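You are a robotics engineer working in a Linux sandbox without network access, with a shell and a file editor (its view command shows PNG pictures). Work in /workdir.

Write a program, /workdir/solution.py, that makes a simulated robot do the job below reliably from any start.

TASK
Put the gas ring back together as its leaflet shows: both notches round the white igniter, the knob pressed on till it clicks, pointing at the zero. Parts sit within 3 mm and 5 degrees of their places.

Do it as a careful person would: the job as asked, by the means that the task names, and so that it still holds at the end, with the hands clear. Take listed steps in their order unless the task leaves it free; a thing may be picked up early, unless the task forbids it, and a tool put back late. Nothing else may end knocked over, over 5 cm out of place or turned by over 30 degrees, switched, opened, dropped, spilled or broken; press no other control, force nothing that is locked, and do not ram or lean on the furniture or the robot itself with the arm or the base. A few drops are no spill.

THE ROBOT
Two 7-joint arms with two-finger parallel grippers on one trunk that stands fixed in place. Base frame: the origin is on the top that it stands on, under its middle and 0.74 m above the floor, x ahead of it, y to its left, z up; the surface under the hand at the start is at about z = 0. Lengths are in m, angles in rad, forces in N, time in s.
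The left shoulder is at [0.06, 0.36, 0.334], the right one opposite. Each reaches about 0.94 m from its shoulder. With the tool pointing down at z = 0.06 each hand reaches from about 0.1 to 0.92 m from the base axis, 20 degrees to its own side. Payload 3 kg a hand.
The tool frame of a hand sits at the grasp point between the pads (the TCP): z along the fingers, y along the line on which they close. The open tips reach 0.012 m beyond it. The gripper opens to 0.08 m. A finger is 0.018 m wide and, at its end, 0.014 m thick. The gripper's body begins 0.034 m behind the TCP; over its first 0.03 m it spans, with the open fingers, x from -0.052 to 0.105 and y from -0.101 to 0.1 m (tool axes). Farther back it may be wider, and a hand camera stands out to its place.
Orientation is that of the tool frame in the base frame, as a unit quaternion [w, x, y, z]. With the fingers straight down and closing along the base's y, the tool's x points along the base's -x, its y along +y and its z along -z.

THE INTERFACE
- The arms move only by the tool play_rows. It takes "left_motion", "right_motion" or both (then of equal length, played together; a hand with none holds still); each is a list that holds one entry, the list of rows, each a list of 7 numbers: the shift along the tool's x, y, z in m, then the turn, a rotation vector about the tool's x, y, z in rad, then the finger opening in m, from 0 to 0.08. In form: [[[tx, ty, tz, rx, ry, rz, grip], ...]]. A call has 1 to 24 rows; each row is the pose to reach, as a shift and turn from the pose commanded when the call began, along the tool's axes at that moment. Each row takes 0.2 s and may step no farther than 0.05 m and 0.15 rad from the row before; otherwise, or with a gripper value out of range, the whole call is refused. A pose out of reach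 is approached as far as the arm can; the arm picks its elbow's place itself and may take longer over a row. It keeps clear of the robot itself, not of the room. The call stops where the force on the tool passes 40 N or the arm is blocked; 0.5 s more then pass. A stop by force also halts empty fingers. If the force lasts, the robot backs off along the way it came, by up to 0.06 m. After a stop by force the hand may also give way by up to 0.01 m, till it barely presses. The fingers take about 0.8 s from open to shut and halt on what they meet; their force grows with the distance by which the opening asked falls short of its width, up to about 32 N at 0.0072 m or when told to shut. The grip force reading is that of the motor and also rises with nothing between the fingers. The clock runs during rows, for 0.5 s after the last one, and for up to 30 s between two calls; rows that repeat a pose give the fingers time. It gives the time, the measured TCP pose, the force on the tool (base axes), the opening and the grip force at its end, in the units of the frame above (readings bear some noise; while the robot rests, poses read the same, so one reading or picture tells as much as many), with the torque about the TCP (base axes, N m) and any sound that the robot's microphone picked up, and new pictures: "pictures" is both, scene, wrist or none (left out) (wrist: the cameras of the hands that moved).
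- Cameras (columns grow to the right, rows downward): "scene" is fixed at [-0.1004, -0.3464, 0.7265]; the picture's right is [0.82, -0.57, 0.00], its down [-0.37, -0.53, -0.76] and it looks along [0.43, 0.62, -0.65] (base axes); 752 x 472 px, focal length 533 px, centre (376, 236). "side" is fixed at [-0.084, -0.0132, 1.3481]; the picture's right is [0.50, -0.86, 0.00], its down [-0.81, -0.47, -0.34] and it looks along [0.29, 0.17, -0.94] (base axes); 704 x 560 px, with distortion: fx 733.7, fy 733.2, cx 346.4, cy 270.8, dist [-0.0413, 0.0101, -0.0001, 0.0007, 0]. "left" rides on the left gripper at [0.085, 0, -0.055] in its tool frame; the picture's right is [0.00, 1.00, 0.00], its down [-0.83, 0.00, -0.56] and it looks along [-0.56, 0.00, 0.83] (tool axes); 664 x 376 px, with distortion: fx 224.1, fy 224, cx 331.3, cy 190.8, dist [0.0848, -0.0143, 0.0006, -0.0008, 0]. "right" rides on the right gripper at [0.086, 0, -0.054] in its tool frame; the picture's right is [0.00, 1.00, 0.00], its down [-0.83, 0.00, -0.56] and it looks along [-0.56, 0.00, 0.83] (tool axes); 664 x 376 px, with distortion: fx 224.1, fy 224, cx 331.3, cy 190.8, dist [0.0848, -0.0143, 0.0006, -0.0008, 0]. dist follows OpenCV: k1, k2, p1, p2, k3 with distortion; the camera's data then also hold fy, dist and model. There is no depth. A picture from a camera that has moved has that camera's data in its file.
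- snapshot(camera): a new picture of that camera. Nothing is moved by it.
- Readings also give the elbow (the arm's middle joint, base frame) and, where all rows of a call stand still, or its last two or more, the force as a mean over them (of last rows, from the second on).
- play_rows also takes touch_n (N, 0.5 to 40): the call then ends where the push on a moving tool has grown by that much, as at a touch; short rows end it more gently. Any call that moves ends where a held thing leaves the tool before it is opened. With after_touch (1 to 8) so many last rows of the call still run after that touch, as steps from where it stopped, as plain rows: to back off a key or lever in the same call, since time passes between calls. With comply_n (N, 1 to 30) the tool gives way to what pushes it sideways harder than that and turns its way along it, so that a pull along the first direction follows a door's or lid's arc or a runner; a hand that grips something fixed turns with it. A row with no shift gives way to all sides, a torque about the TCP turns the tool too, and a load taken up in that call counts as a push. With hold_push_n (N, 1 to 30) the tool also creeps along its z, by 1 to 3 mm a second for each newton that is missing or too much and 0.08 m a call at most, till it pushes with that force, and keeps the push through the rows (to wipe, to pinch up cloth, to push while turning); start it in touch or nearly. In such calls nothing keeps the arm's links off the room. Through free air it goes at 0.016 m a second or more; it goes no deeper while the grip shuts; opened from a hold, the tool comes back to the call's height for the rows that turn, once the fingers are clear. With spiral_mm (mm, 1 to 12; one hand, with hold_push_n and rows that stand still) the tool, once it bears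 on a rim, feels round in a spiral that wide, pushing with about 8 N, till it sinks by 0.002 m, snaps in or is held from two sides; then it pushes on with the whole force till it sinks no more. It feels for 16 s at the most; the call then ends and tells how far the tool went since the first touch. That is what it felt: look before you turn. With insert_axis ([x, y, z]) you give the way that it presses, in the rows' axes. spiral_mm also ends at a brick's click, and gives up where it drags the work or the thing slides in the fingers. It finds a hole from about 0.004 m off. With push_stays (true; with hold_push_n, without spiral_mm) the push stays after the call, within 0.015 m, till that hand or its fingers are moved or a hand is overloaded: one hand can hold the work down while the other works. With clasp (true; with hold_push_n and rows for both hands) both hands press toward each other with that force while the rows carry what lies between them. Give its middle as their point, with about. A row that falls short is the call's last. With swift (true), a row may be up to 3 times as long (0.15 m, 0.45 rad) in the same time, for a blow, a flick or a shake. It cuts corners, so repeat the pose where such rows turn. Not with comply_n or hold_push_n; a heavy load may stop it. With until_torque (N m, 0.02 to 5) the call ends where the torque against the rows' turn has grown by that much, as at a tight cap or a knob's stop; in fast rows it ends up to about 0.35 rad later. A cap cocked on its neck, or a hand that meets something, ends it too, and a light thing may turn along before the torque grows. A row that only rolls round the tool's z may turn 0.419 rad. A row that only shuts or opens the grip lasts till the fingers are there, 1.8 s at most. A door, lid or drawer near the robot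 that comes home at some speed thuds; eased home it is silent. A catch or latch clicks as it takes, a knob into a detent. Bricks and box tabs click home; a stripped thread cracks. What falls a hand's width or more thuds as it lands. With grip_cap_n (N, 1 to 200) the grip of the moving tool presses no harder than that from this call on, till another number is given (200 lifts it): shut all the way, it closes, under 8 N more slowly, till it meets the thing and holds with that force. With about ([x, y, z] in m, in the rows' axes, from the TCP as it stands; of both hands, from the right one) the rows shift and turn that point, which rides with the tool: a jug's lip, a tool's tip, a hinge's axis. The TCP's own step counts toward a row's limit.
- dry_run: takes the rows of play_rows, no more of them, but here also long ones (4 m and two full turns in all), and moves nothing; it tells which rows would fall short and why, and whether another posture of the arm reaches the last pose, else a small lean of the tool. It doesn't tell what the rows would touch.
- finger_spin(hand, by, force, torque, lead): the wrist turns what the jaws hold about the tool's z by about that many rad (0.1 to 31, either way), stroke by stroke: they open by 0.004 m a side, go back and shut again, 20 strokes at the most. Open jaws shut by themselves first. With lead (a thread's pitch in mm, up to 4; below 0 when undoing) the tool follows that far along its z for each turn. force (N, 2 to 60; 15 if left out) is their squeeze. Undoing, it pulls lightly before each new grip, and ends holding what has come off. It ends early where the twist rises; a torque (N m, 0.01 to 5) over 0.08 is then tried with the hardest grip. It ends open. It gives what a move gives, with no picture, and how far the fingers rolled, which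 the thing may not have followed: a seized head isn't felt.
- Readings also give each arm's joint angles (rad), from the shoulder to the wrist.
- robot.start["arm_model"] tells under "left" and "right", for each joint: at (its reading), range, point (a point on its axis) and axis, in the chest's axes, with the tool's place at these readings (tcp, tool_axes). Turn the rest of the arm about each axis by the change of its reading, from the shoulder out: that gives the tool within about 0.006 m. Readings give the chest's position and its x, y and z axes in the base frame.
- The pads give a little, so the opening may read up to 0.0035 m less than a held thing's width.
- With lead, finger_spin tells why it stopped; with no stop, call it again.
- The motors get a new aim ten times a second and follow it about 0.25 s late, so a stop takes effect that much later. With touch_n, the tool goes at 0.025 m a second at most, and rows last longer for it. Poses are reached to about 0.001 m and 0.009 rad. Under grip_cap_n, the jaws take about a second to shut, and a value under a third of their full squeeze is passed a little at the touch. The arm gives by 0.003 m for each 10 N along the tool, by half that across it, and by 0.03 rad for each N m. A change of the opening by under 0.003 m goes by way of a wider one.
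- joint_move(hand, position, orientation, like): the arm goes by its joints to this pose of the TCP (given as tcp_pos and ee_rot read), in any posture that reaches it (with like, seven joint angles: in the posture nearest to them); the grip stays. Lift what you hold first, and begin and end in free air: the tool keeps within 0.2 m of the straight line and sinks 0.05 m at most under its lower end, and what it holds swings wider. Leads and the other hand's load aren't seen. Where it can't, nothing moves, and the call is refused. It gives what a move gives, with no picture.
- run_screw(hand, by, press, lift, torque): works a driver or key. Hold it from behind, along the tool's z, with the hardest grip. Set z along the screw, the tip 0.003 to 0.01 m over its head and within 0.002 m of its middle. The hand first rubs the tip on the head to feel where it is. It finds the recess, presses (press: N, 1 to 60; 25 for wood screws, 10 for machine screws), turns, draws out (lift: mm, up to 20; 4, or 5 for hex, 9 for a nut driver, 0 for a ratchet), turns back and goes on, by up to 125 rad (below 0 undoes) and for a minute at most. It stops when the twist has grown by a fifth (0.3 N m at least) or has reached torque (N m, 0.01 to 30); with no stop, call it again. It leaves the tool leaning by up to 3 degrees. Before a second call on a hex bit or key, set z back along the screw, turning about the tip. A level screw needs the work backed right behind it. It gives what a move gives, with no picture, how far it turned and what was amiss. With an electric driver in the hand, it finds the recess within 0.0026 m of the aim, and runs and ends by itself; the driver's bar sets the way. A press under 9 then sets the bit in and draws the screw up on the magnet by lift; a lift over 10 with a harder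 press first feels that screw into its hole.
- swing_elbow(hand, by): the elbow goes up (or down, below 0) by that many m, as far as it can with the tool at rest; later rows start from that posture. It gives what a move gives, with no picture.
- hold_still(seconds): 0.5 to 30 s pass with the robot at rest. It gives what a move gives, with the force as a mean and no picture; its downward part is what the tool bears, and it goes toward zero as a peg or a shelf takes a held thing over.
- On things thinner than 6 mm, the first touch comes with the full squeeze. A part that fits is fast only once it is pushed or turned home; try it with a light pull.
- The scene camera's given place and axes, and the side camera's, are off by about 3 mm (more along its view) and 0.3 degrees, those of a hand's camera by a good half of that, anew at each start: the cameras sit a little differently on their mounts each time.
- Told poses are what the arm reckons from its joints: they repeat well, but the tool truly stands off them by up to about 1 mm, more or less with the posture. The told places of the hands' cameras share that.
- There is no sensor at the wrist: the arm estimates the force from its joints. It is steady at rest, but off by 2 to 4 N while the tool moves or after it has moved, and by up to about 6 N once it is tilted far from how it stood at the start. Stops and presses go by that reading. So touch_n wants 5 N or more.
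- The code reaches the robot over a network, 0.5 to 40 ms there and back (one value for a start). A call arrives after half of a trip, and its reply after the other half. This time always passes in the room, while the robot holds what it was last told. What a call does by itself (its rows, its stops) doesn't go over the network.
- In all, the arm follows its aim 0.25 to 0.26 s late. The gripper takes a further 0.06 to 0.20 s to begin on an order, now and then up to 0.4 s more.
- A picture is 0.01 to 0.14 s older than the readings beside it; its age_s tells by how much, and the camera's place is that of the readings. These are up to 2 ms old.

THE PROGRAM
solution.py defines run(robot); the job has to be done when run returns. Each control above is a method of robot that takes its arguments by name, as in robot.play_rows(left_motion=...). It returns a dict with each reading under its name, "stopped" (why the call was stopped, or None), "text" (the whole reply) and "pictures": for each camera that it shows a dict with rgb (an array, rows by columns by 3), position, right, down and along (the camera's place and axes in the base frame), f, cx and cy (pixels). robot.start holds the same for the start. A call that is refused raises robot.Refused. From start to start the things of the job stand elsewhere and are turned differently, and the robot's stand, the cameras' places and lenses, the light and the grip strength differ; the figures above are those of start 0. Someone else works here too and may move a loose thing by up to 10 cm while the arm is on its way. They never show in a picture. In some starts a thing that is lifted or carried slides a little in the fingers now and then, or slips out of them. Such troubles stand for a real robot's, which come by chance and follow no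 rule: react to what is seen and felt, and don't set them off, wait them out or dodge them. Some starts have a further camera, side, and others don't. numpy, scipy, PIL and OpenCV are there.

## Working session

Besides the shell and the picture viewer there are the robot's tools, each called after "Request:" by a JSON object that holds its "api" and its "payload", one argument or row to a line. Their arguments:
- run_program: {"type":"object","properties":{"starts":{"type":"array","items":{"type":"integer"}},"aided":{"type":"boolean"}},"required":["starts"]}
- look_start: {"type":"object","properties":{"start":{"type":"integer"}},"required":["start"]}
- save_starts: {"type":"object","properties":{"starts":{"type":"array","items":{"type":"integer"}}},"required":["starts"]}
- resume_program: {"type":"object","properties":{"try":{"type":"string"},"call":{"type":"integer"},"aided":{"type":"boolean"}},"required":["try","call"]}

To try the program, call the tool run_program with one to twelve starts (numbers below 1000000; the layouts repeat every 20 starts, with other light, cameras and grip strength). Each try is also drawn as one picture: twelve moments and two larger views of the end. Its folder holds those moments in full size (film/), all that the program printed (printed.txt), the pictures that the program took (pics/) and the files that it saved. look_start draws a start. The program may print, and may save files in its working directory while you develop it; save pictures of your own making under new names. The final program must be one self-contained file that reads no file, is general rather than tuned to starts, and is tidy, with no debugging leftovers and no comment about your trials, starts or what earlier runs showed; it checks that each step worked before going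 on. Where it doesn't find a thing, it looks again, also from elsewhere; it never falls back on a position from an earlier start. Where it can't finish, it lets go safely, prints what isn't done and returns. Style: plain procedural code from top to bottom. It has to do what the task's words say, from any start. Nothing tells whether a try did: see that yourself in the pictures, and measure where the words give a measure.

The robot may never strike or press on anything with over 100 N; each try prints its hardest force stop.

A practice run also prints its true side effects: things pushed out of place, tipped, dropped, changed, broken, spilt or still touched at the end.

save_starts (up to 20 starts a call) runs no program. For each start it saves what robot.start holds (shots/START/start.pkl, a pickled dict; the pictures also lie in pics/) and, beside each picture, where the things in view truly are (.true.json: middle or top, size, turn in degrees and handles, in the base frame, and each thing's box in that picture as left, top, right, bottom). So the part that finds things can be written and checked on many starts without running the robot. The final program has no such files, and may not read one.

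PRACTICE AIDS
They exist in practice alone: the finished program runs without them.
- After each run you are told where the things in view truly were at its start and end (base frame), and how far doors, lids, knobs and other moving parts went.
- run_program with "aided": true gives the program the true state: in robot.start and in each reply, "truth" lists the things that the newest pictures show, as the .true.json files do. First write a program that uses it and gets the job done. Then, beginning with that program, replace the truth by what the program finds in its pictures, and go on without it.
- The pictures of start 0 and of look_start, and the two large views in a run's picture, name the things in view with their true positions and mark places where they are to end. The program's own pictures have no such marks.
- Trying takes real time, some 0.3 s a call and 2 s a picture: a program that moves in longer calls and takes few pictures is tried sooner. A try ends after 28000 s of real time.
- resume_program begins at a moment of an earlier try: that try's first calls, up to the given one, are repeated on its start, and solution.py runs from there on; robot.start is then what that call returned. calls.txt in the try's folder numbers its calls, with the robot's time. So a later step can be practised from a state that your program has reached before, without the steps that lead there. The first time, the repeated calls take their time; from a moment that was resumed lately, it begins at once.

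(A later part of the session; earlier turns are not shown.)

```bash
cd /workdir && cat src/b_vision.py
```

```text
# ---------------------------------------------------------------- seeing

HANDS = ('left', 'right')
CAMERA_MOUNT = frame(0.085, 0, -0.0551, yaw=90 * DEG, roll=-np.arcsin(0.5622))

# How far a fit may move a thing: mm along x, y and z, then degrees about them.
SPREAD_UNITS = np.array([MM, MM, MM, DEG, DEG, DEG])
STANDING = np.array([4, 4, 0, 0, 0, 3]) * SPREAD_UNITS
LYING = np.array([2, 2, 0.7, 0.15, 0.15, 3]) * SPREAD_UNITS
LOOSE = np.array([4, 4, 4, 5, 5, 4]) * SPREAD_UNITS
KNOWN = np.array([1.2, 1.2, 0.8, 0.15, 0.15, 0.25]) * SPREAD_UNITS
SEATED = np.array([1, 1, 0.7, 0.7, 0.7, 2]) * SPREAD_UNITS
MOUNTED = np.array([2, 2, 3, 0.2, 0.2, 0.2]) * SPREAD_UNITS
# These three are in the axes of the tool that holds the thing.
GRIPPED = np.array([0.7, 1.5, 0.15, 0.3, 0.3, 3]) * SPREAD_UNITS
FIRM = np.array([0.2, 0.3, 0.15, 0.4, 0.4, 0.5]) * SPREAD_UNITS
SLID = np.array([4, 0.4, 4, 1, 6, 2]) * SPREAD_UNITS

SCATTER = np.random.default_rng(0).normal(size=(1500, 6)) * (np.arange(1500) % 15 > 0)[:, None]


def make_view(world, hand, picture, width):
    """A hand camera's picture without its distortion, with the tool's pose at that moment."""
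    lens = np.array([[picture['f'], 0, picture['cx']],
                     [0, picture.get('fy', picture['f']), picture['cy']], [0, 0, 1]], float)
    rgb = np.asarray(picture['rgb'], np.float32)
    lookup = cv2.initUndistortRectifyMap(lens, np.array(picture.get('dist', [0] * 5), float),
                                         None, lens, rgb.shape[1::-1], cv2.CV_32FC1)
    valid = cv2.remap(np.ones(rgb.shape[:2], np.uint8), *lookup, cv2.INTER_NEAREST)
    camera = frame(*picture['position'])
    axes = np.array([picture['right'], picture['down'], picture['along']], float).T
    camera[:3, :3] = Rotation.from_matrix(axes).as_matrix()
    image = blur(cv2.remap(rgb, *lookup, cv2.INTER_CUBIC), 0.6).clip(0)
    return {'hand': hand, 'width': width, 'lens': lens, 'mounts': world['mounts'],
            'tool': camera @ inv(CAMERA_MOUNT), 'image': image, 'load': {},
            'grain': np.median(abs(np.diff(image, axis=1))),
            'valid': cv2.erode(valid, np.ones((11, 11)), borderValue=0) > 0}


def blur(image, sigma):
    return cv2.GaussianBlur(image, (0, 0), sigma)


def camera_of(view):
    return view['tool'] @ view['mounts'][view['hand']]


def project(view, pose, points):
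    seen = apply(inv(camera_of(view)) @ pose, points) @ view['lens'].T
    return np.where(seen[:, 2:] > 0.01, seen[:, :2] / seen[:, 2:].clip(0.01), -1)


def visible(view, pose, points, others):
    """Which points of a thing are in the picture and hidden by neither fingers nor others."""
    column, row = project(view, pose, points).astype(int).T
    rows, columns = view['valid'].shape
    seen = view['valid'][row.clip(0, rows - 1), column.clip(0, columns - 1)]
    screens = [(SHAPES[name]['solids'], place) for name, place in {**others, **view['load']}.items()]
    for solids, place in screens + [(finger_solids(view['width']), view['tool'])]:
        eye = (inv(place) @ camera_of(view))[:3, 3]
        rays = apply(inv(place) @ pose, points[seen]) - eye
        seen[seen] = ~blocked(solids, eye, rays - 3 * MM * unit(rays), 0.5 * MM)
    return seen


def edge_profiles(view, shape, samples, pose, others, offsets):
    """How strongly the picture shows each visible sample, at these offsets across it in pixels.

    Returns the samples' indices, pixels, normals and strengths from 0 to 1.
    """
    eye = (inv(pose) @ camera_of(view))[:3, 3]
    index = np.flatnonzero(visible(view, pose, samples[:, :3], others))
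    index = index[~blocked(shape['solids'], eye, samples[index, :3] - eye, -0.2 * MM)]
    rays = unit(samples[index, :3] - eye)
    aside = 0.002 * unit(np.cross(samples[index, 3:6], rays))
    outward = (blocked(shape['solids'], eye, rays - aside).astype(int)
               - blocked(shape['solids'], eye, rays + aside))
    keep = (samples[index, 6] != OUTLINE) | (outward != 0)
    index, outward = index[keep], outward[keep, None]
    points, directions, look = samples[index, :3], samples[index, 3:6], samples[index, 6:]
    pixels = project(view, pose, points)
    along = project(view, pose, points + 0.7 * MM * directions) - pixels
    normals = unit(along)[:, ::-1] * [1, -1]
    if not len(index):
        return index, pixels, normals, np.zeros((0, len(offsets)))

    def colours(shift, smear):
        spots = (pixels + shift * normals)[:, None] + offsets[:, None] * normals[:, None]
        return sum(cv2.remap(view['image'], np.float32(spots + k * smear[:, None]), None,
                             cv2.INTER_CUBIC) for k in (-1, 0, 1)) / 3

    before, after = colours(-0.7, along), colours(0.7, along)
    rise = after - before
    contrast = np.sqrt((rise ** 2).mean(2) + 3 * rise.var(2))
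    if shape['tint'] is not None:
        contrast = np.where(look == OUTLINE, rise @ shape['tint'] * outward, contrast)
    if (look >= DARK_LINE).any():
        beside = project(view, pose, points + 2.2 * MM * np.cross(directions, [0, 0, 1]))
        width = abs(((beside - pixels) * normals).sum(1, keepdims=True)).clip(1.5)
        left, middle, right = (colours(k * width, normals * width / 4).mean(2) for k in (-1, 0, 1))
        sign = np.where(look == DARK_LINE, -1, 1)
        ridge = sign * (middle - (left + right) / 2) - 0.35 * abs(left - right)
        contrast = np.where(look >= DARK_LINE, ridge, contrast)
    faint = 0.5 + 4 * view['grain'] + 0.03 * after.mean((1, 2)).clip(0)[:, None]
    return index, pixels, normals, contrast.clip(0) / (contrast.clip(0) + faint)


def match_edges(view, shape, pose, others, span):
    """The picture's best edge within span pixels of each visible sample.

    Returns the samples' points, the edges as planes through the camera, and their strengths.
    """
    offsets = np.arange(-span, span + 0.1, 0.25)
    index, pixels, normals, power = edge_profiles(view, shape, shape['edges'], pose, others, offsets)
    left, middle, right = power[:, :-2], power[:, 1:-1], power[:, 2:]
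    peaks = middle * ((middle >= left) & (middle > right))
    best = (peaks * np.exp(-0.5 * (offsets[1:-1] / span) ** 2)).argmax(1)
    left, middle, right, peaks = (a[np.arange(len(best)), best] for a in (left, middle, right, peaks))
    fraction = (right - left) / (2 * (2 * middle - left - right).clip(1e-6))
    found = pixels + normals * (offsets[best + 1] + 0.25 * fraction.clip(-1, 1))[:, None]
    planes = np.c_[normals, -(normals * found).sum(1)] @ view['lens']
    return shape['edges'][index, :3], planes, ((peaks - 0.2) / 0.25).clip(0, 1)


def edge_rates(view, pose, axes, points, planes):
    """How many pixels the points lie off their edges, and how fast that changes with a step of
    the thing (along axes given in its frame) and with a step of the camera.
    """
    to_camera = inv(camera_of(view)) @ pose
    seen = apply(to_camera, points)
    slope = planes / seen[:, 2:]
    own = slope @ (to_camera @ axes)[:3, :3]
    return ((slope * seen).sum(1), np.c_[own, np.cross(apply(inv(axes), points), own)],
            -np.c_[slope, np.cross(seen, slope)])


def rough_step(shape, views, pose, axes, spread, others, taken):
    """The step, in units of the spread, that lays the most samples on edges. Many steps are
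    tried, and again more closely round the best, so that a neighbouring edge is no trap.
    """
    offsets = np.arange(-20, 20.1, 0.5)
    rates, peaks = [], []
    for view in views:
        samples = shape['edges'][::1 + len(shape['edges']) * len(views) // 1200]
        index, pixels, normals, power = edge_profiles(view, shape, samples, pose, others, offsets)
        planes = np.c_[normals, -(normals * pixels).sum(1)] @ view['lens']
        rates.append(edge_rates(view, pose, axes, samples[index, :3], planes)[1] * spread)
        peaks.append((power - 0.15).clip(0) * (power == maximum_filter1d(power, 3)))
    rates, peaks = np.vstack(rates), np.vstack(peaks)
    if len(rates) < 10:
        return np.zeros(6)
    peaks[:, :6] = peaks[:, -6:] = 0
    steps = SCATTER * (0.4 if taken.any() else 1)
    for width in (2.5, 1.8, 1.3, 1.0, 0.8):
        reward = np.max([np.roll(peaks, k, 1) * np.exp(-(k / width) ** 2 / 8) for k in range(-6, 7)], 0)
        columns = np.rint(2 * (steps @ rates.T - offsets[0])).astype(int).clip(0, len(offsets) - 1)
        score = reward[np.arange(len(rates)), columns].mean(1) - 0.004 * ((taken + steps) ** 2).sum(1)
        best = steps[np.unique(-score, return_index=True)[1][:60]]
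        firmness = np.linalg.cholesky(rates.T @ rates / len(rates) / (0.35 * width) ** 2 + 9 * np.eye(6))
        steps = best.repeat(15, 0) + SCATTER[:15 * len(best)] @ inv(firmness)
    return best[0]


def fit(name, views, pose, spread, others, axes=np.eye(4), calibrate=False):
    """Move a thing's pose till its edges lie on those in the views; with calibrate, move the
    cameras on their mounts too. Returns the pose and the share of its edges that were found.
    """
    total = np.zeros(18)
    for _ in range(0 if calibrate else 1 + (spread[0] > 3 * MM)):
        step = rough_step(SHAPES[name], views, pose, axes, spread, others, total[:6])
        total[:6] += step
        pose = pose @ axes @ pose_of_step(step * spread) @ inv(axes)
    spread = np.r_[spread, MOUNTED * calibrate, MOUNTED * calibrate]
    for span in (6, 4, 3, 2, 1.5) if calibrate else (2, 1.5):
        matches = [match_edges(view, SHAPES[name], pose, others, span) for view in views]
        for scale in (0.6, 0.4, 0.3, 0.3):
            normal, pull, agreed = np.eye(18), -total, []
            for view, (points, planes, strength) in zip(views, matches):
                error, own, mount = edge_rates(view, pose, axes, points, planes)
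                rates = np.hstack([own] + [mount * (view['hand'] == hand) for hand in HANDS]) * spread
                weight = 0.4 * strength / (1 + (error / (scale * span)) ** 2)
                normal = normal + rates.T * weight @ rates
                pull = pull - rates.T * weight @ error
                agreed += list(strength * np.exp(-(error / 0.9) ** 4))
            step = np.linalg.solve(normal, pull)
            total += step
            steps = (step * spread).reshape(3, 6)
            pose = pose @ axes @ pose_of_step(steps[0]) @ inv(axes)
            for hand, change in zip(HANDS, steps[1:]):
                views[0]['mounts'][hand] = views[0]['mounts'][hand] @ pose_of_step(change)
    return pose, sum(agreed) / (len(agreed) + 5)


def evidence(name, views, samples, pose, others):
    """For each sample, how far the views speak for an edge there (above 0) or against one."""
    score = np.zeros(len(samples))
    for view in views:
        index, _, _, power = edge_profiles(view, SHAPES[name], samples, pose, others, np.zeros(1))
        score[index] += (power[:, 0] - 0.25) / len(views)
    return score


def turn_to_marks(name, views, pose, others):
    """Turn a round part about its axis so that its notch, slots or pointer match the views.

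    Also returns by how much that turn beats every clearly different one.
    """
    marks, mouth = SHAPES[name]['marks'], SHAPES[name]['mouth']
    if not len(marks):
        return pose, np.inf
    angles = np.arange(360) * DEG
    samples = np.vstack([moved_samples(frame(yaw=a), np.vstack([marks, mouth])) for a in angles])
    signs = np.r_[np.ones(len(marks)), -np.ones(len(mouth))]
    score = evidence(name, views, samples, pose, others).reshape(360, -1) @ signs
    best = angles[score.argmax()]
    rivals = abs(wrapped(angles - best)) > (8 if name == 'crown' else 20) * DEG
    return pose @ frame(yaw=best), score.max() - score[rivals].max()


def past_fingers(view):
    """The mask of the pixels that show the room and not the hand."""
    if 'open' not in view:
        rows, columns = view['valid'].shape
        row, column = np.mgrid[2:rows:4, 2:columns:4]
        mount = view['mounts'][view['hand']]
        rays = np.dstack([column, row, np.ones_like(row)]) @ (mount[:3, :3] @ inv(view['lens'])).T
        hand = blocked(finger_solids(view['width']), mount[:3, 3], rays.reshape(-1, 3), 3.5 * MM)
        hand = cv2.resize(np.float32(hand.reshape(row.shape)), (columns, rows))
        view['open'] = np.float32(view['valid'] & (hand == 0))
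    return view['open']


def flatten(view, image, grid, z):
    """Lay an image of this view onto a level grid (corner, cell, counts) at height z."""
    corner, cell, counts = grid
    cells = np.array([[0, cell, corner[0]], [cell, 0, corner[1]], [0, 0, z], [0, 0, 1]])
    return cv2.warpPerspective(image, view['lens'] @ inv(camera_of(view))[:3] @ cells,
                               (int(counts[1]), int(counts[0])),
                               flags=cv2.INTER_LINEAR | cv2.WARP_INVERSE_MAP)


def grid_points(grid):
    corner, cell, counts = grid
    return corner + cell * np.dstack(np.indices(counts))


def likely_poses(name, views, low, high, floor):
    """The places between two corners where a thing lying level on this floor best explains
    the edges that the views agree on.
    """
    shape = SHAPES[name]
    cell = 6 * MM if name == 'stove' else 2 * MM
    grid = np.array(low), cell, ((np.array(high) - low) / cell).astype(int)
    spots = grid_points(grid)
    signed = shape['tint'] is not None
    field, weights = 0, 1e-6
    for view in views:
        levels = np.log(view['image'] + 15)
        levels = levels @ shape['tint'] if signed else levels.mean(2)
        flat = flatten(view, np.dstack([levels, past_fingers(view)]), grid, floor + shape['face'])
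        along_x, along_y = np.gradient(blur(flat[..., 0], 0.6))
        slope = along_x + 1j * along_y
        eye = camera_of(view)[:3, 3]
        weight = cv2.erode(flat[..., 1], np.ones((5, 5))) > 0.99
        weight = weight / (((spots - eye[:2]) ** 2).sum(2) + eye[2] ** 2) ** 3
        direction = np.exp(1j * np.angle(slope) * (1 if signed else 2))
        field = field + weight * direction * abs(slope) / (abs(slope) + (0.1 if signed else 0.03))
        weights = weights + weight
    field = np.complex64(field / weights)
    half = int(shape['radius'] / cell) + 2
    turns = shape['symmetry'] and not len(shape['marks'])
    angles = np.arange(0, shape['symmetry'], 1.5 * cell / shape['radius']) if turns else [0.0]
    peaks = []
    for angle in angles:
        outline = moved_samples(frame(yaw=angle), shape['outline'])
        kernel = np.zeros((2 * half + 1, 2 * half + 1), np.complex64)
        np.add.at(kernel, tuple(np.rint(half - outline[:, :2] / cell).astype(int).T),
                  (outline[:, 4] + 1j * outline[:, 3]) ** (1 if signed else 2) / len(outline))
        score = np.float32(fftconvolve(field, kernel, 'same').real)
        tops = (score == cv2.dilate(score, np.ones((7, 7)))) & (score > max(0.08, score.max() / 2))
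        peaks += [(value, *spot, angle) for value, spot in zip(score[tops], spots[tops])]
    poses = []
    for _, x, y, angle in sorted(peaks, reverse=True):
        if len(poses) < 6 and all(norm(pose[:2, 3] - [x, y]) > 4 * cell for pose in poses):
            poses.append(frame(x, y, floor, angle))
    return poses


def best_views(name, views, pose, others, count):
    """The views that show the most of a thing from nearest by."""
    def worth(view):
        share = visible(view, pose, SHAPES[name]['outline'][::3, :3], others).mean()
        return share ** 2 / norm(camera_of(view)[:3, 3] - pose[:3, 3])
    return sorted(views, key=worth, reverse=True)[:count]


def recognise(name, views, pose, spread, others):
    """Fit a thing from a rough guess. Returns its pose and how well the views bear it out."""
    views = best_views(name, views, pose, others, 3)
    pose, quality = fit(name, views, pose, spread, others)
    if len(SHAPES[name]['marks']):
        pose, _ = turn_to_marks(name, views, pose, others)
        pose, quality = fit(name, views, pose, spread / 2, others)
    if len(SHAPES[name]['plain']):
        quality -= 2 * max(0, 0.08 + evidence(name, views, SHAPES[name]['plain'], pose, others).mean())
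    return pose, quality


def detect(name, views, low, high, others, floor=0.0, spread=STANDING):
    """The best pose for a thing between two corners of the table, with its quality."""
    found = [recognise(name, views, pose, spread, others)
             for pose in likely_poses(name, views, low, high, floor)
             if floor or all(norm(pose[:2, 3] - place[:2, 3]) > 0.02 for place in others.values())]
    return max(found, key=lambda pair: pair[1], default=(None, 0.0))


# ---------------------------------------------------------------- the room

CELL = 2.5 * MM
LEAFLET_LEAN, LEAFLET_TOP = np.tan(30 * DEG), 0.27
PEG_TOP = 0.122


def texture(view):
    """The fine detail of a view at even contrast, with the mask of what counts as a 4th channel."""
    mask = past_fingers(view)[..., None]
    levels = np.log(blur(view['image'], 0.8) + 15)
    grey = levels.mean(2)
    detail = np.dstack([grey, 1.5 * (levels[..., 0] - levels[..., 2]), 3 * (levels[..., 1] - grey)])
    detail -= np.median(detail, axis=(0, 1))
    detail = (detail - blur(detail * mask, 4) / (blur(mask, 4)[..., None] + 1e-3)) * mask
    return np.dstack([detail / np.sqrt(blur((detail ** 2).sum(2), 3) + 0.04 ** 2)[..., None], mask])


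def agreement(views, textures, grid, z):
    """How well the views agree, cell by cell, that there is a marked surface at height z."""
    layers = np.array([flatten(view, image, grid, z) for view, image in zip(views, textures)])
    count, squares = layers[..., 3].sum(0), (layers[..., :3] ** 2).sum((0, 3))
    shared = ((layers[..., :3].sum(0) ** 2).sum(2) - squares) / (count * (count - 1)).clip(1)
    return blur(shared, 1.8).clip(0) / (blur(squares / count.clip(1), 1.8) + 0.06) * (count > 2.5)


def leaflet_heights(views, grid, nearest):
    """The heights of the leaflets that lean along the back of the table, beyond x = nearest,
    and of the wall behind them.
    """
    corner, _, (_, columns) = grid
    textures = [texture(view) for view in views]
    levels = np.arange(0.03, 0.15, 3 * MM)
    strips = [((nearest + z * LEAFLET_LEAN, corner[1]), CELL, (50, columns)) for z in levels]
    score = np.mean([agreement(views, textures, *layer) ** 2 for layer in zip(strips, levels)], 0)
    feet = cv2.blur(score ** 2, (81, 1)).argmax(0)
    taken = np.uint8([score[feet, np.arange(columns)] > 0.16])
    taken = cv2.morphologyEx(taken, cv2.MORPH_CLOSE, np.ones((1, 17)))
    taken = cv2.morphologyEx(taken, cv2.MORPH_OPEN, np.ones((1, 21)))
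    behind = grid_points(grid)[..., 0] - nearest
    heights = taken * ((behind - CELL * feet) / LEAFLET_LEAN).clip(0, LEAFLET_TOP)
    return np.where(behind > 0.29, 1.0, heights)


def stand_heights(views, grid, stove, farthest):
    """The heights of the green stands, whose thin pegs count as a block over the whole stand."""
    total = 0
    for view in views:
        mask = past_fingers(view)
        green = np.log(view['image'][..., 1] + 5) - np.log(view['image'][..., 0] + 5)
        total = total + flatten(view, np.dstack([(green - np.median(green)) * mask, mask]), grid, 0.02)
    spots = grid_points(grid)
    green = total[..., 0] > 0.1 * total[..., 1].clip(1)
    green &= (abs(spots[..., 1] - stove[1, 3]) > 0.22) & (spots[..., 0] < farthest)
    green = cv2.morphologyEx(np.uint8(green), cv2.MORPH_CLOSE, np.ones((7, 7)))
    green = cv2.morphologyEx(green, cv2.MORPH_OPEN, np.ones((9, 9)))
    stands = np.zeros(green.shape, np.float32)
    for contour in cv2.findContours(green, cv2.RETR_EXTERNAL, cv2.CHAIN_APPROX_SIMPLE)[0]:
        cv2.fillConvexPoly(stands, cv2.convexHull(contour), 1.0)
    return np.maximum(0.025 * stands, PEG_TOP * cv2.erode(stands, np.ones((11, 11))))


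def map_room(views, stove):
    """A grid round the stove with the heights of what stands there and isn't part of the job."""
    grid = np.array([-0.1, stove[1, 3] - 0.7]), CELL, (380, 560)
    back = apply(stove, SHAPES['stove']['outline'][:, :3])[:, 0].max()
    return grid, np.maximum(leaflet_heights(views, grid, back),
                            stand_heights(views, grid, stove, back + 0.03))


def cells_of(grid, points):
    corner, cell, counts = grid
    return tuple(np.rint((points[:, :2] - corner) / cell).astype(int).clip(0, np.array(counts) - 1).T)


def others_than(world, name):
    return {other: pose for other, pose in world['poses'].items() if other != name}


def obstacles(world, name, margin):
    """The height map of all but the named part, widened by the margin; bare table counts as -1."""
    grid, heights = world['room']
    heights = np.float32(np.where(heights > 0, heights, -1))
    for other, pose in others_than(world, name).items():
        points = apply(pose, SHAPES[other]['cover'])
        np.maximum.at(heights, cells_of(grid, points), points[:, 2])
    size = 2 * round(margin / CELL) + 1
    return grid, cv2.dilate(heights, cv2.getStructuringElement(cv2.MORPH_ELLIPSE, (size, size)))


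def overlaps(height_map, points):
    """How far each point lies under the surface of a height map."""
    grid, heights = height_map
    return heights[cells_of(grid, points)] - points[:, 2]
```

```bash
cd /workdir && cat src/c_motion.py
```

```text
# ---------------------------------------------------------------- moving

SIDE = {'left': 1, 'right': -1}
SHOULDERS = {hand: np.array([0.06, 0.36 * SIDE[hand], 0.334]) for hand in HANDS}
BASE_RADIUS, TRUNK_RADIUS = 0.095, 0.065
DOWN = frame(pitch=np.pi)
WRIST = np.array([0, 0, -0.207])
NEAREST, FARTHEST, WIDEST_TWIST = 0.255, 0.80, 160 * DEG
SAFE_HEIGHT, HIGHEST = 0.34, 0.38
OPEN = 0.08
EMPTY_HAND = hand_points(0, OPEN)


def arm_coordinates(hand, tool):
    """The wrist's bearing and distance from the shoulder, the tool's height, its twist from the
    middle of the last joint's range, its pitch and its roll.
    """
    x, y, _ = apply(tool, WRIST) - SHOULDERS[hand]
    yaw, pitch, roll = Rotation.from_matrix((tool @ DOWN)[:3, :3]).as_euler('ZYX')
    bearing = np.arctan2(y, x)
    twist = wrapped(yaw - bearing + SIDE[hand] * 45 * DEG)
    return np.array([bearing, np.hypot(x, y), tool[2, 3], twist, pitch, roll])


def tool_at(hand, coordinates):
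    bearing, distance, height, twist, pitch, roll = coordinates
    tool = frame(0, 0, height, twist + bearing - SIDE[hand] * 45 * DEG, pitch, roll) @ DOWN
    wrist = SHOULDERS[hand][:2] + distance * np.array([np.cos(bearing), np.sin(bearing)])
    tool[:2, 3] = wrist - apply(tool, WRIST)[:2]
    return tool


def other_hand(hand):
    return 'right' if hand == 'left' else 'left'


def reach_cost(hand, tool):
    """Grows toward the limits of the arm and is infinite beyond them."""
    bearing, distance, _, twist, _, _ = arm_coordinates(hand, tool)
    cramped = (distance - NEAREST) / 0.085
    slack = min((FARTHEST - distance) / 0.06, (WIDEST_TWIST - abs(twist)) / (35 * DEG),
                (105 * DEG - abs(bearing)) / (15 * DEG))
    if min(cramped, slack) < 0:
        return np.inf
    return (10 * max(0, 1 - cramped) ** 2 + 3 * max(0, 1 - slack) ** 2
            + 0.1 * abs(twist) + 0.3 * abs(bearing))


def pillar_gap(points, hand):
    """How far points stay from the trunk, the arms' bases and the other arm's wider shoulder."""
    widening = np.interp(points[:, 2], (0.2, 0.27), (0, 0.04))
    gaps = [norm(points[:, :2] - SHOULDERS[arm][:2], axis=1) - BASE_RADIUS - widening * (arm != hand)
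            for arm in HANDS]
    return np.min(gaps + [norm(points[:, :2], axis=1) - TRUNK_RADIUS])


def route(hand, start, end, points, height_map):
    """Tool poses from start to end, round the shoulder and above all that is in the way."""
    first, last = arm_coordinates(hand, start), arm_coordinates(hand, end)
    shares = np.linspace(0, 1, 2 + int(max(abs(last - first) * [25, 40, 0, 8, 8, 8])))
    low, high = sorted((first[2], last[2]))
    nearness = (2 * (shares if last[2] == low else 1 - shares)).clip(0, 1)
    choices = []
    for bulge, slope in itertools.product((0, 0.05, -0.05, 0.1, -0.1, 0.15), (0, 1)):
        track = first + shares[:, None] * (last - first)
        room = np.clip(track[:, 1] + bulge, NEAREST + 0.075, FARTHEST - 0.03) - track[:, 1]
        track[:, 1] += room * np.sin(np.pi * shares)
        track[:, 2] = 0
        tools = [tool_at(hand, coordinates) for coordinates in track]
        clear = max(overlaps(height_map, apply(tool, points)).max() for tool in tools) + 0.018
        heights = np.maximum(high - slope * nearness * (high - low), min(clear, HIGHEST))
        tools = [raised(tool, height) for tool, height in zip(tools, heights)]
        crowding = np.mean([max(0, 0.01 - pillar_gap(apply(tool, points), hand)) for tool in tools])
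        choices.append((max(clear, high) + 100 * crowding + 0.1 * (abs(bulge) + slope), tools))
        if clear < high and not crowding:
            break
    return min(choices, key=lambda choice: choice[0])[1] + [end]


def row_to(start, tool, opening):
    return [float(value) for value in (*step_between(start, tool), opening)]


def measured_tool(reply, hand):
    w, x, y, z = reply[hand + '_ee_rot']
    tool = frame(*reply[hand + '_tcp_pos'])
    tool[:3, :3] = Rotation.from_quat([x, y, z, w]).as_matrix()
    return tool


def play(world, rows, **options):
    """Play rows for one hand or both; tells whether they all ran.

    Rows count from where a hand was last told to be. That pose is kept in world['tools'] as the
    mean of aim and reading, which evens out the arm's scatter.
    """
    motions = {hand + '_motion': [rows[hand]] for hand in rows}
    reply = world['reply'] = world['robot'].play_rows(**motions, **options)
    ran = not reply['stopped'] and 'out of reach' not in reply['text']
    for hand in rows:
        aim = world['tools'][hand] @ pose_of_step(rows[hand][-1][:6])
        miss = step_between(aim, measured_tool(reply, hand))
        close = ran and norm(miss[:3]) < 2 * MM
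        world['tools'][hand] = aim @ pose_of_step(miss / 2 if close else miss)
    return ran


def move(world, paths, stride=0.04, **options):
    """Take hands through lists of poses of equal length, at most stride metres a row."""
    tracks = {hand: [world['tools'][hand]] for hand in paths}
    for goals in zip(*paths.values()):
        starts = [track[-1] for track in tracks.values()]
        steps = [step_between(start, goal) for start, goal in zip(starts, goals)]
        count = 1 + int(max(max(norm(step[:3]), 0.3 * norm(step[3:])) for step in steps) / stride)
        for track, start, step in zip(tracks.values(), starts, steps):
            track += [start @ pose_of_step(step * (i + 1) / count) for i in range(count)]
    tracks = {hand: track + track[-1:] for hand, track in tracks.items()}
    for i in range(1, max(map(len, tracks.values())), 22):
        rows = {hand: [row_to(track[i - 1], tool, world['openings'][hand])
                       for tool in track[i:i + 22]] for hand, track in tracks.items()}
        if not play(world, rows, **options):
            return False
    return True


def follow(world, hand, path, stride=0.04):
    """Take a hand along a path; if it is held up, it goes back to where the path began."""
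    if move(world, {hand: path}, stride):
        return True
    nearest = np.argmin([norm(step_between(world['tools'][hand], tool)) for tool in path])
    move(world, {hand: path[max(0, nearest - 1)::-1]}, stride)
    return False


def ease(world, hand, tool, stride=4 * MM):
    """Move slowly and stop at a touch; tells whether the hand got there."""
    return move(world, {hand: [tool]}, stride, touch_n=8)


def rise(world, hand, height):
    return move(world, {hand: [raised(world['tools'][hand], height)]}, stride=0.012)


def stay(world, hand, count, **options):
    return play(world, {hand: [[0.0] * 6 + [world['openings'][hand]]] * count}, **options)


def set_fingers(world, hand, opening):
    world['openings'][hand] = float(min(opening, OPEN))
    stay(world, hand, 3)


def look(world, hand):
    picture = world['robot'].snapshot(camera=hand)['pictures'][hand]
    return make_view(world, hand, picture, world['reply'][hand + '_width'])


def can_follow(world, hand, path):
    """Ask the robot whether the hand can go through these poses."""
    rows = [[0.0] * 7]
    for index in np.unique(np.linspace(0, len(path) - 1, 24).round().astype(int)):
        row = row_to(world['tools'][hand], path[index], world['openings'][hand])
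        turns = [row[3:6] + laps * 2 * np.pi * unit(np.array(row[3:6])) for laps in (0, -1, 1)]
        row[3:6] = min(turns, key=lambda turn: norm(turn - rows[-1][3:6])).tolist()
        rows.append(row)
    return 'short' not in world['robot'].dry_run(**{hand + '_motion': [rows[1:]]})['text']


def park(world, hand, outward=0.42):
    """Lift a hand out of the way, so far to its own side."""
    side = outward - 0.36
    bearing, distance = SIDE[hand] * np.arctan2(side, 0.3), max(0.38, np.hypot(side, 0.3))
    goal = tool_at(hand, [bearing, distance, SAFE_HEIGHT, 0, 0, 0])
    if norm(step_between(world['tools'][hand], goal)) > 0.02:
        height_map = obstacles(world, None, 10 * MM)
        move(world, {hand: route(hand, world['tools'][hand], goal, EMPTY_HAND, height_map)})


def make_way(world, hand, tools):
    """Park the other hand clear of where this one is going."""
    other = other_hand(hand)
    outward = max([0.42] + [SIDE[other] * tool[1, 3] + 0.4 for tool in tools])
    _, y, z = world['tools'][other][:3, 3]
    if SIDE[other] * y < outward - 0.03 or z < SAFE_HEIGHT - 0.06:
        park(world, other, outward)


def travel(world, hand, goal):
    """Take an empty hand to a pose above the table; tells whether it got there."""
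    make_way(world, hand, [goal])
    path = route(hand, world['tools'][hand], goal, EMPTY_HAND, obstacles(world, None, 10 * MM))
    return can_follow(world, hand, path) and follow(world, hand, path)


def look_round(world, point, count, hands=HANDS, distances=(0.22, 0.28, 0.36)):
    """Views of a point from so many different sides, taken by one of these hands."""
    height_map = obstacles(world, None, 20 * MM)
    choices = []
    for hand, yaw, pitch, distance in itertools.product(hands, range(0, 360, 20), (5, 22), distances):
        tool = (frame(*point, yaw * DEG, pitch * DEG) @ DOWN @ frame(*-CAMERA_MOUNT[:3, 3])
                @ frame(*-distance * CAMERA_MOUNT[:3, 2]))
        cloud = apply(tool, EMPTY_HAND)
        cost = reach_cost(hand, tool) + 5 * distance + pitch / 100
        if (cost < np.inf and tool[2, 3] > 0.14 and overlaps(height_map, cloud).max() < -0.025
                and pillar_gap(cloud, hand) > 0.02):
            choices.append((cost, hand, yaw, tool))
    views, used = [], []
    for _, hand, yaw, tool in sorted(choices, key=lambda choice: choice[0]):
        if (len(views) < count and all(view['hand'] == hand for view in views)
                and all(abs(wrapped(yaw - other, 360)) > 70 for other in used)):
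            world['openings'][hand] = OPEN
            if travel(world, hand, tool):
                views.append(look(world, hand))
                used.append(yaw)
    return views
```

```bash
cd /workdir && cat src/d_job.py
```

```text
# ---------------------------------------------------------------- finding the things

FOUND = 0.45


def look_with_both(world, x, sides, z, pitch):
    paths = {hand: [frame(x, y, z, pitch=pitch * DEG) @ DOWN] for hand, y in zip(HANDS, sides)}
    move(world, paths)
    return [look(world, hand) for hand in HANDS]


def sweep_table(world):
    """Views of the whole table from both hands, in two rows along it."""
    middle = world['poses']['stove'][1, 3]
    views = []
    for x, z, pitch, order in ((0.48, 0.33, 15, 1), (0.32, 0.31, 34, -1)):
        for shift in (0, 0.12, 0.24)[::order]:
            sides = middle + 0.08 + shift, min(middle - 0.4, -0.02) + shift
            views += look_with_both(world, x, sides, z, pitch)
    return views


def survey(world):
    """Find the stove, set the cameras right by it, map the room and find the parts."""
    move(world, {hand: [frame(*world['tools'][hand][:2, 3], 0.36) @ DOWN] for hand in HANDS})
    views = []
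    for sides in ((0.32, -0.16), (0.6, 0.1), (0.0, -0.5)):
        views += look_with_both(world, 0.4, sides, 0.36, 30)
        stove, quality = detect('stove', views, (0.0, -0.7), (0.8, 0.8), {})
        if quality > FOUND:
            break
    else:
        return False
    world['poses']['stove'] = stove
    views += sweep_table(world)
    stove, _ = fit('stove', views, stove, STANDING, {}, calibrate=True)
    world['room'] = map_room(views, stove)
    middle = apply(stove, np.array([0, -0.03, 0.06]))
    close = [view for hand in HANDS for view in look_round(world, middle, 3, [hand])]
    stove, _ = fit('stove', views + close, stove, STANDING, {}, calibrate=True)
    world['poses']['stove'] = stove
    world['room'] = map_room(views, stove)
    low, high = (-0.05, stove[1, 3] - 0.6), (0.75, stove[1, 3] + 0.55)
    for name in ('support', 'pan', 'star', 'cap', 'crown', 'collar', 'knob'):
        pose, quality = detect(name, views, low, high, world['poses'])
        if quality > 0.3:
            world['poses'][name] = pose
    world['on table'] = dict(world['poses'])
    return True


def search(world, name, near):
    """Look for a part round a point, and then all along the table."""
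    world['poses'].pop(name, None)
    middle = world['poses']['stove'][1, 3]
    spots = [np.array([x, middle + y]) for y in (-0.25, 0.25, 0, -0.45, 0.45) for x in (0.22, 0.45)]
    for spot in [near[:2]] + sorted(spots, key=lambda spot: norm(spot - near[:2])):
        views = look_round(world, (*spot, 0.02), 3, distances=(0.3, 0.38))
        if not views:
            continue
        pose, quality = detect(name, views, spot - 0.28, spot + 0.28, world['poses'])
        if quality > FOUND + 0.1:
            world['poses'][name] = world['on table'][name] = pose
            return True
    return False


def sight_stove(world, views):
    """Set the stove, and what is on it, where these close views show it."""
    others = others_than(world, 'stove')
    pose, quality = fit('stove', views, world['on table']['stove'], KNOWN, others)
    if quality > 0.35:
        change = pose @ inv(world['poses']['stove'])
        for thing in ['stove'] + world['done']:
            world['poses'][thing] = change @ world['poses'][thing]
    return quality > 0.35


# ---------------------------------------------------------------- planning

# The leaflet's steps, in mm. seat: the part's place on the stove (y, z). entry: how far above
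# it the part first comes near something. drop: how far above its seat it may be let go, already
# guided, where the hand has no room to go lower.
STEPS = {
    'pan': dict(seat=(0, 58), entry=25, drop=0),
    'crown': dict(seat=(0, 64.1), entry=10, drop=0),
    'cap': dict(seat=(0, 79.1), entry=7.5, drop=6),
    'support': dict(seat=(0, 58), entry=6, drop=0),
    'star': dict(seat=(0, 100.1), entry=8.5, drop=0),
    'collar': dict(seat=(-119, 58.3), entry=7, drop=18),
    'knob': dict(seat=(-119, 66.4), entry=14, drop=0),
}

# Where the fingers may hold each part: the hand's turns in degrees; in mm the spots ahead of and
# beside the part's middle, the fingertips' height and the part's width; the cost of such a grip.
ALL_ROUND, SQUARE, DIAGONAL = range(0, 360, 15), range(0, 360, 90), range(45, 360, 90)
MIDDLE = ((0, 0),)
GRIPS = {
    'pan': [(ALL_ROUND, ((0, 61.2), (0, -61.2)), 4.4, 2.5, 0)],
    'crown': [(ALL_ROUND, MIDDLE, 6, 57, 0)],
    'cap': [(ALL_ROUND, MIDDLE, 4, 57.5, 0)],
    'support': [(SQUARE, ((46, 0), (-46, 0)), 37, 6, 0)],
    'star': [(DIAGONAL, MIDDLE, 2, 48, 0), (SQUARE, ((36, 0), (-36, 0)), 2, 13.5, 5)],
    'collar': [(ALL_ROUND, MIDDLE, 1.4, 39.5, 0)],
    'knob': [(ALL_ROUND, MIDDLE, 4.5, 35.5, 0), (ALL_ROUND, MIDDLE, 11, 35.5, 3)],
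}
PITCHES = (0, 10, 20, 28, 36, 43, -10, -20)
PICK_SLACK, RELEASE_SLACK = 18 * MM, 12 * MM
HOVER, LIFT = 0.1, 0.04
AWKWARD = 12


def seat_of(world, name):
    """Where a part is to end. The star goes where the support really sits."""
    y, z = np.array(STEPS[name]['seat']) * MM
    if name == 'star':
        return world['poses']['support'] @ frame(z=z - STEPS['support']['seat'][1] * MM)
    return world['poses']['stove'] @ frame(0, y, z)


@functools.lru_cache
def grasps(name):
    """The ways to hold a part, with the tool's pose in the part's frame. Grasps of one kind
    can't be told apart, since the part is symmetric.
    """
    found = []
    for turns, spots, tip, width, cost in GRIPS[name]:
        for turn, spot, pitch in itertools.product(turns, spots, PITCHES):
            lean = np.sin(pitch * DEG)
            height = tip + (9 - 8 * abs(lean)) * abs(lean)
            tips = frame(yaw=turn * DEG) @ frame(*np.array([*spot, height]) * MM, 0, pitch * DEG)
            found.append({'tool': tips @ DOWN @ frame(8 * MM * lean, 0, -12 * MM),
                          'kind': (spot, pitch, tip, turn if len(SHAPES[name]['marks']) else None),
                          'width': width * MM, 'cost': cost / 2 + max(pitch / 20, -pitch / 10)})
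    return found


def rate_grasps(world, name, pose, seated=False):
    """Each hand's usable grasps of a part at this pose, as {(hand, kind): [(cost, grasp)]}."""
    maps = [obstacles(world, name, margin * MM) for margin in (0, 2.5, 7.5, 17.5)]
    slack, leeway = (RELEASE_SLACK, STEPS[name]['drop'] * MM) if seated else (PICK_SLACK, 0)
    rated = {}
    for grasp in grasps(name):
        tool = pose @ grasp['tool']
        points = hand_points(grasp['width'], grasp['width'] + slack)
        cloud, upper = apply(tool, points), points[:, 2] < -0.01
        bare, close, near, far = (overlaps(height_map, cloud) for height_map in maps)
        if bare.max() > leeway or cloud[upper, 2].min() < 3 * MM:
            continue
        drop = np.clip(close.max(), 0, leeway)
        cost = (grasp['cost'] + 300 * drop + 10 * (close.max() > drop)
                + 3 * ((near + 3 * MM * upper).max() > drop) + ((far + 8 * MM * upper).max() > drop))
        if seated:
            cost += 6 * tool[:2, 0] @ (world['poses']['stove'][:2, 3] - pose[:2, 3])
        for hand in HANDS:
            gap = pillar_gap(cloud, hand)
            total = cost + reach_cost(hand, tool) + 300 * max(0, 0.01 - gap)
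            total += 5 * count_near(world['mishaps'], hand, tool, 0.35)
            if total < np.inf and gap > -0.025:
                rated.setdefault((hand, grasp['kind']), []).append((total, grasp))
    return rated


def count_near(marked, hand, tool, angle):
    """How many of the marked (hand, tool pose) pairs differ from this one by under that angle."""
    return sum(hand == other and norm(step_between(pose, tool) * [8, 8, 8, 1, 1, 1]) < angle
               for other, pose in marked)


def pair_grasps(name, picks, places, target, extra=0.0):
    """Plans that serve both ends, the cheapest first. Their turn is that of the symmetric part
    on its target.
    """
    plans = [{'name': name, 'hand': hand, 'grasp': grasp['tool'], 'width': grasp['width'],
              'target': target, 'turn': final['tool'] @ inv(grasp['tool']),
              'cost': first + second + extra}
             for (hand, kind), choices in picks.items() for first, grasp in choices
             for second, final in places.get((hand, kind), [])]
    return sorted(plans, key=lambda plan: plan['cost'])


def free_spots(world, name):
    """Poses for laying a part down: just beside where it is, or where a larger one lay."""
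    shape = SHAPES[name]
    spots = [world['on table'][other][:2, 3] for other in world['done'] + [name]
             if other in world['on table'] and SHAPES[other]['radius'] >= shape['radius']]
    spots += [world['poses'][name][:2, 3] + 0.035 * np.array([np.cos(a), np.sin(a)])
              for a in np.arange(0, 360, 45) * DEG]
    poses = [frame(*spot, 0, yaw) for spot in spots
             for yaw in np.arange(0, max(shape['symmetry'] - DEG, DEG), 45 * DEG)]
    height_map = obstacles(world, name, 10 * MM)
    return [pose for pose in poses if overlaps(height_map, apply(pose, shape['cover'])).max() < -0.5
            and pillar_gap(apply(pose, shape['cover']), None) > 0.01]


def least_cost(rated):
    return min((cost for choices in rated.values() for cost, _ in choices), default=np.inf)


def detours(world, name, picks, places):
    """Plans that lay a part down where it can be taken with a better grasp or the other hand."""
    good_enough = least_cost(picks) + least_cost(places) + 6
    plans = []
    for spot in free_spots(world, name):
        if good_enough == np.inf or sum(plan['cost'] < good_enough for plan in plans) > 2:
            break
        between = rate_grasps(world, name, spot)
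        for onward in pair_grasps(name, between, places, None)[:1]:
            plans += pair_grasps(name, picks, between, spot, onward['cost'] + 2)
    return plans


def load_points(plan, held):
    part = apply(held, SHAPES[plan['name']]['edges'][:, :3])
    return np.vstack([hand_points(plan['width']), part])


def first_workable(world, name, plans):
    """The first of the plans that the arm can follow from here to the end."""
    height_map = obstacles(world, name, 10 * MM)
    failed = []
    for plan in plans:
        hand, grasp = plan['hand'], plan['grasp']
        start, end = world['poses'][name] @ grasp, plan['target'] @ plan['turn'] @ grasp
        if count_near(failed, hand, start, 0.13) or count_near(failed, hand, end, 0.13):
            continue
        make_way(world, hand, [start, end])
        path = route(hand, world['tools'][hand], raised(start, HOVER), EMPTY_HAND, height_map)
        if not can_follow(world, hand, path + [start]):
            failed.append((hand, start))
            continue
        path += route(hand, raised(start, LIFT), raised(end, LIFT), load_points(plan, inv(grasp)),
                      height_map)
        if can_follow(world, hand, path + [end]):
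            return plan
        failed.append((hand, end))
    return None


def plan_step(world, name):
    """A plan that takes a part to its seat or, where that is awkward, to a better place first."""
    seat = seat_of(world, name)
    picks = rate_grasps(world, name, world['poses'][name])
    places = rate_grasps(world, name, seat, seated=True)
    plans = pair_grasps(name, picks, places, seat)
    plan = first_workable(world, name, [plan for plan in plans if plan['cost'] < AWKWARD])
    if plan is None:
        plans += detours(world, name, picks, places)
        plan = first_workable(world, name, sorted(plans, key=lambda plan: plan['cost']))
    return plan


# ---------------------------------------------------------------- picking and placing

# Where a part that doesn't go in is tried next, in mm along and across the camera's view.
NUDGES = ((0, 0), (0, 0), (1, 0), (-1, 0), (0, 1), (0, -1))


def shift_between(name, first, second):
    """How far the points of a thing move between two poses."""
    points = SHAPES[name]['edges'][:, :3]
    return apply(second, points) - apply(first, points)


def is_holding(world, plan):
    width = world['reply'][plan['hand'] + '_width']
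    return max(0.6 * MM, plan['width'] - 6 * MM) < width < plan['width'] + 4 * MM


def close_in(world, plan):
    """Bring the open fingers round a part in stages, looking at each. Returns the part's pose,
    or None if it isn't where it was thought to be or the hand met something.
    """
    name, hand, grasp = plan['name'], plan['hand'], plan['grasp']
    planned = guess = world['poses'][name]
    others = others_than(world, name)
    views = []
    for height in (0.035, 0.0, None):
        views.append(look(world, hand))
        pose, quality = fit(name, views[-1:], guess, LYING, others)
        if quality < 0.35:
            del world['poses'][name]
            return None
        turned, lead = turn_to_marks(name, views, pose, others)
        change = step_between(guess, turned if lead > 0.3 else pose)
        guess = world['poses'][name] = guess @ pose_of_step(change * [1, 1, 0, 0, 0, 1])
        pose, _ = fit(name, views, guess, LYING, others)
        if abs(shift_between(name, planned, pose)).max() > 0.01:
            return None
        if height is not None and not ease(world, hand, raised(pose @ grasp, height)):
            if world['tools'][hand][2, 3] > (pose @ grasp)[2, 3] + 2.5 * MM:
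                world['mishaps'].append((hand, pose @ grasp))
                return None
    return pose


def pick(world, plan):
    """Grip a part and note its pose in the tool frame as plan['held']; tells whether that worked."""
    name, hand = plan['name'], plan['hand']
    tool = world['poses'][name] @ plan['grasp']
    world['openings'][hand] = plan['width'] + PICK_SLACK
    if not travel(world, hand, raised(tool, HOVER)):
        world['mishaps'].append((hand, tool))
        return False
    pose = close_in(world, plan)
    if pose is not None:
        set_fingers(world, hand, 0)
        view = look(world, hand)
        others = others_than(world, name)
        pose, quality = fit(name, [view], pose, GRIPPED, others, inv(pose) @ view['tool'])
        if is_holding(world, plan) and quality > 0.3:
            plan['held'] = plan['gripped'] = inv(view['tool']) @ pose
            return True
        world['mishaps'].append((hand, tool))
        set_fingers(world, hand, plan['width'] + PICK_SLACK)
    rise(world, hand, 0.06)
    return False


def carry(world, plan, pose):
    """Lift the held part and take it to this pose; tells whether it arrived in the fingers."""
    hand, held = plan['hand'], plan['held']
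    rise(world, hand, LIFT)
    path = route(hand, world['tools'][hand], pose @ inv(held), load_points(plan, held),
                 obstacles(world, plan['name'], 10 * MM))
    return is_holding(world, plan) and follow(world, hand, path, 0.03) and is_holding(world, plan)


def sight_load(world, plan, view):
    """See how the part now sits in the fingers; tells whether it is still there."""
    name, gripped = plan['name'], plan['gripped']
    others, guess = others_than(world, name), view['tool'] @ gripped
    steady, steady_quality = fit(name, [view], guess, FIRM, others, inv(gripped))
    slid, slid_quality = fit(name, [view], guess, SLID, others, inv(gripped))
    if not is_holding(world, plan) or max(slid_quality, steady_quality) < 0.25:
        return False
    plan['held'] = inv(view['tool']) @ steady
    if slid_quality > steady_quality + 0.07:
        plan['held'] = plan['gripped'] = inv(view['tool']) @ slid
    view['load'] = {name: view['tool'] @ plan['held']}
    return True


def watch(world, plan, views):
    """Add a view of the held part over the stove to the list; tells whether both were seen."""
    views.append(look(world, plan['hand']))
    recent = views[:2] + views[2:][-2:]
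    world['poses'].pop(plan['name'], None)
    if not sight_load(world, plan, views[-1]) or not sight_stove(world, recent):
        return False
    if plan['name'] == 'star':
        world['poses']['support'], _ = fit('support', recent, seat_of(world, 'support'), KNOWN,
                                           others_than(world, 'support'))
    world['poses'].update(views[-1]['load'])
    return True


def goal_of(world, plan):
    return seat_of(world, plan['name']) @ plan['turn']


def release_height(world, plan):
    """How far above its seat the part is when the hand has no more room to go down."""
    points = hand_points(plan['width'], plan['width'] + RELEASE_SLACK)
    cloud = apply(goal_of(world, plan) @ inv(plan['held']), points)
    depth = overlaps(obstacles(world, plan['name'], 2.5 * MM), cloud).max()
    return np.clip(depth, 0, STEPS[plan['name']]['drop'] * MM)


def line_up(world, plan, views, heights):
    """Bring the held part to these heights in mm over where it enters its seat, correcting by
    sight, and stay at the last till it is well over it. Tells whether it was seen all the way.
    """
    name = plan['name']
    for height in heights + heights[-1:] * 3:
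        lift = max(STEPS[name]['entry'] * MM, release_height(world, plan)) + height * MM
        ease(world, plan['hand'], raised(goal_of(world, plan), lift) @ inv(plan['held']))
        if not watch(world, plan, views):
            return False
        miss = shift_between(name, raised(goal_of(world, plan), lift), world['poses'][name])
        if height == heights[-1] and abs(miss).max() < 1.2 * MM:
            break
    return True


def press_knob(world, hand):
    """Press the knob on, a little harder each time; tells whether it clicked."""
    heard = world['reply']['text']
    for _ in range(3):
        if 'snap' not in heard:
            ease(world, hand, raised(world['tools'][hand], -3 * MM), stride=0.6 * MM)
            heard = world['reply']['text']
    return 'snap' in heard


def lower(world, plan, nudge):
    """Lower the lined-up part by touch; tells whether it is home."""
    name, hand, held = plan['name'], plan['hand'], plan['held']
    goal, stop = goal_of(world, plan), release_height(world, plan)
    tool = goal @ inv(held)
    tool[:2, 3] += tool[:2, :2] @ nudge * MM
    heights = max(stop, STEPS[name]['entry'] * MM) + 1.5 * MM, stop or -0.5 * MM
    move(world, {hand: [raised(tool, height) for height in heights]}, stride=2 * MM, touch_n=8)
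    view = look(world, hand)
    pose, quality = fit(name, [view], view['tool'] @ held, SEATED, others_than(world, name))
    gap = shift_between(name, goal, pose)[:, 2].max() - stop
    if name == 'knob':
        return gap < 7 * MM and press_knob(world, hand)
    return quality > 0.25 and gap < 3.2 * MM


def place(world, plan):
    """Take the held part to its seat; tells whether it got home."""
    views = []
    over = raised(goal_of(world, plan), STEPS[plan['name']]['entry'] * MM + LIFT)
    if not carry(world, plan, over) or not watch(world, plan, views):
        return False
    for attempt, nudge in enumerate(NUDGES):
        if not line_up(world, plan, views, (8, 3) if attempt else (20, 10, 5, 3)):
            return False
        if lower(world, plan, nudge):
            return True
        rise(world, plan['hand'], 8 * MM)
    return False


def let_go(world, plan):
    """Open the fingers and draw back; returns two views from the way up."""
    hand = plan['hand']
    set_fingers(world, hand, plan['width'] + RELEASE_SLACK)
    views = []
    for height in (0.035, 0.05):
        rise(world, hand, height)
        world['openings'][hand] = OPEN
        views.append(look(world, hand))
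    return views


def lay_down(world, plan, pose):
    """Put the held part down on the table at this pose; tells whether it got there."""
    if not carry(world, plan, raised(pose, LIFT)):
        return False
    sight_load(world, plan, look(world, plan['hand']))
    ease(world, plan['hand'], raised(pose, -0.5 * MM) @ inv(plan['held']))
    let_go(world, plan)
    world['poses'][plan['name']] = world['on table'][plan['name']] = pose
    return True


def is_seated(world, name, views):
    """Whether these views show the part on its seat. Its pose is kept if they show it near by."""
    world['poses'][name] = seat_of(world, name)
    sight_stove(world, views)
    seat, others = seat_of(world, name), others_than(world, name)
    locate = recognise if name == 'knob' else fit
    world['poses'][name], quality = locate(name, views, seat, SEATED, others)
    miss = step_between(seat, world['poses'][name])
    if quality < FOUND:
        del world['poses'][name]
        return False
    turn = miss[3:] if SHAPES[name]['symmetry'] else miss[3:5]
    return norm(miss[:3]) < 2.6 * MM and norm(turn) < 4 * DEG


def fit_part(world, name):
    """Do one step of the leaflet, trying again where it goes wrong; tells whether it is done."""
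    world['mishaps'] = []
    near = world['poses']['stove'][:3, 3]
    for _ in range(10):
        if name not in world['poses'] and not search(world, name, near):
            return False
        near = world['poses'][name][:3, 3]
        plan = plan_step(world, name)
        if plan is None:
            return False
        if not pick(world, plan):
            continue
        if plan['target'][2, 3] == 0:
            if lay_down(world, plan, plan['target'] @ plan['turn']):
                continue
        elif place(world, plan):
            near = seat_of(world, name)[:3, 3]
            if (is_seated(world, name, let_go(world, plan))
                    or is_seated(world, name, look_round(world, near, 3))):
                return True
            continue
        world['mishaps'].append((plan['hand'], plan['target'] @ plan['turn'] @ plan['grasp']))
        if not is_holding(world, plan) or not lay_down(world, plan, world['on table'][name]):
            near = world['tools'][plan['hand']][:3, 3]
            world['poses'].pop(name, None)
    return False


def run(robot):
    world = {'robot': robot, 'reply': robot.start, 'poses': {}, 'done': [],
             'tools': {hand: measured_tool(robot.start, hand) for hand in HANDS},
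             'openings': dict.fromkeys(HANDS, OPEN), 'mounts': dict.fromkeys(HANDS, CAMERA_MOUNT)}
    if not survey(world):
        print('The gas ring was not found; nothing is done.')
        return
    for name in STEPS:
        if not fit_part(world, name):
            break
        world['done'].append(name)
    for hand in sorted(HANDS, key=lambda hand: world['tools'][hand][2, 3]):
        park(world, hand)
    missing = [name for name in STEPS if name not in world['done']]
    print('Not fitted: ' + ', '.join(missing) if missing else 'The gas ring is back together.')
```

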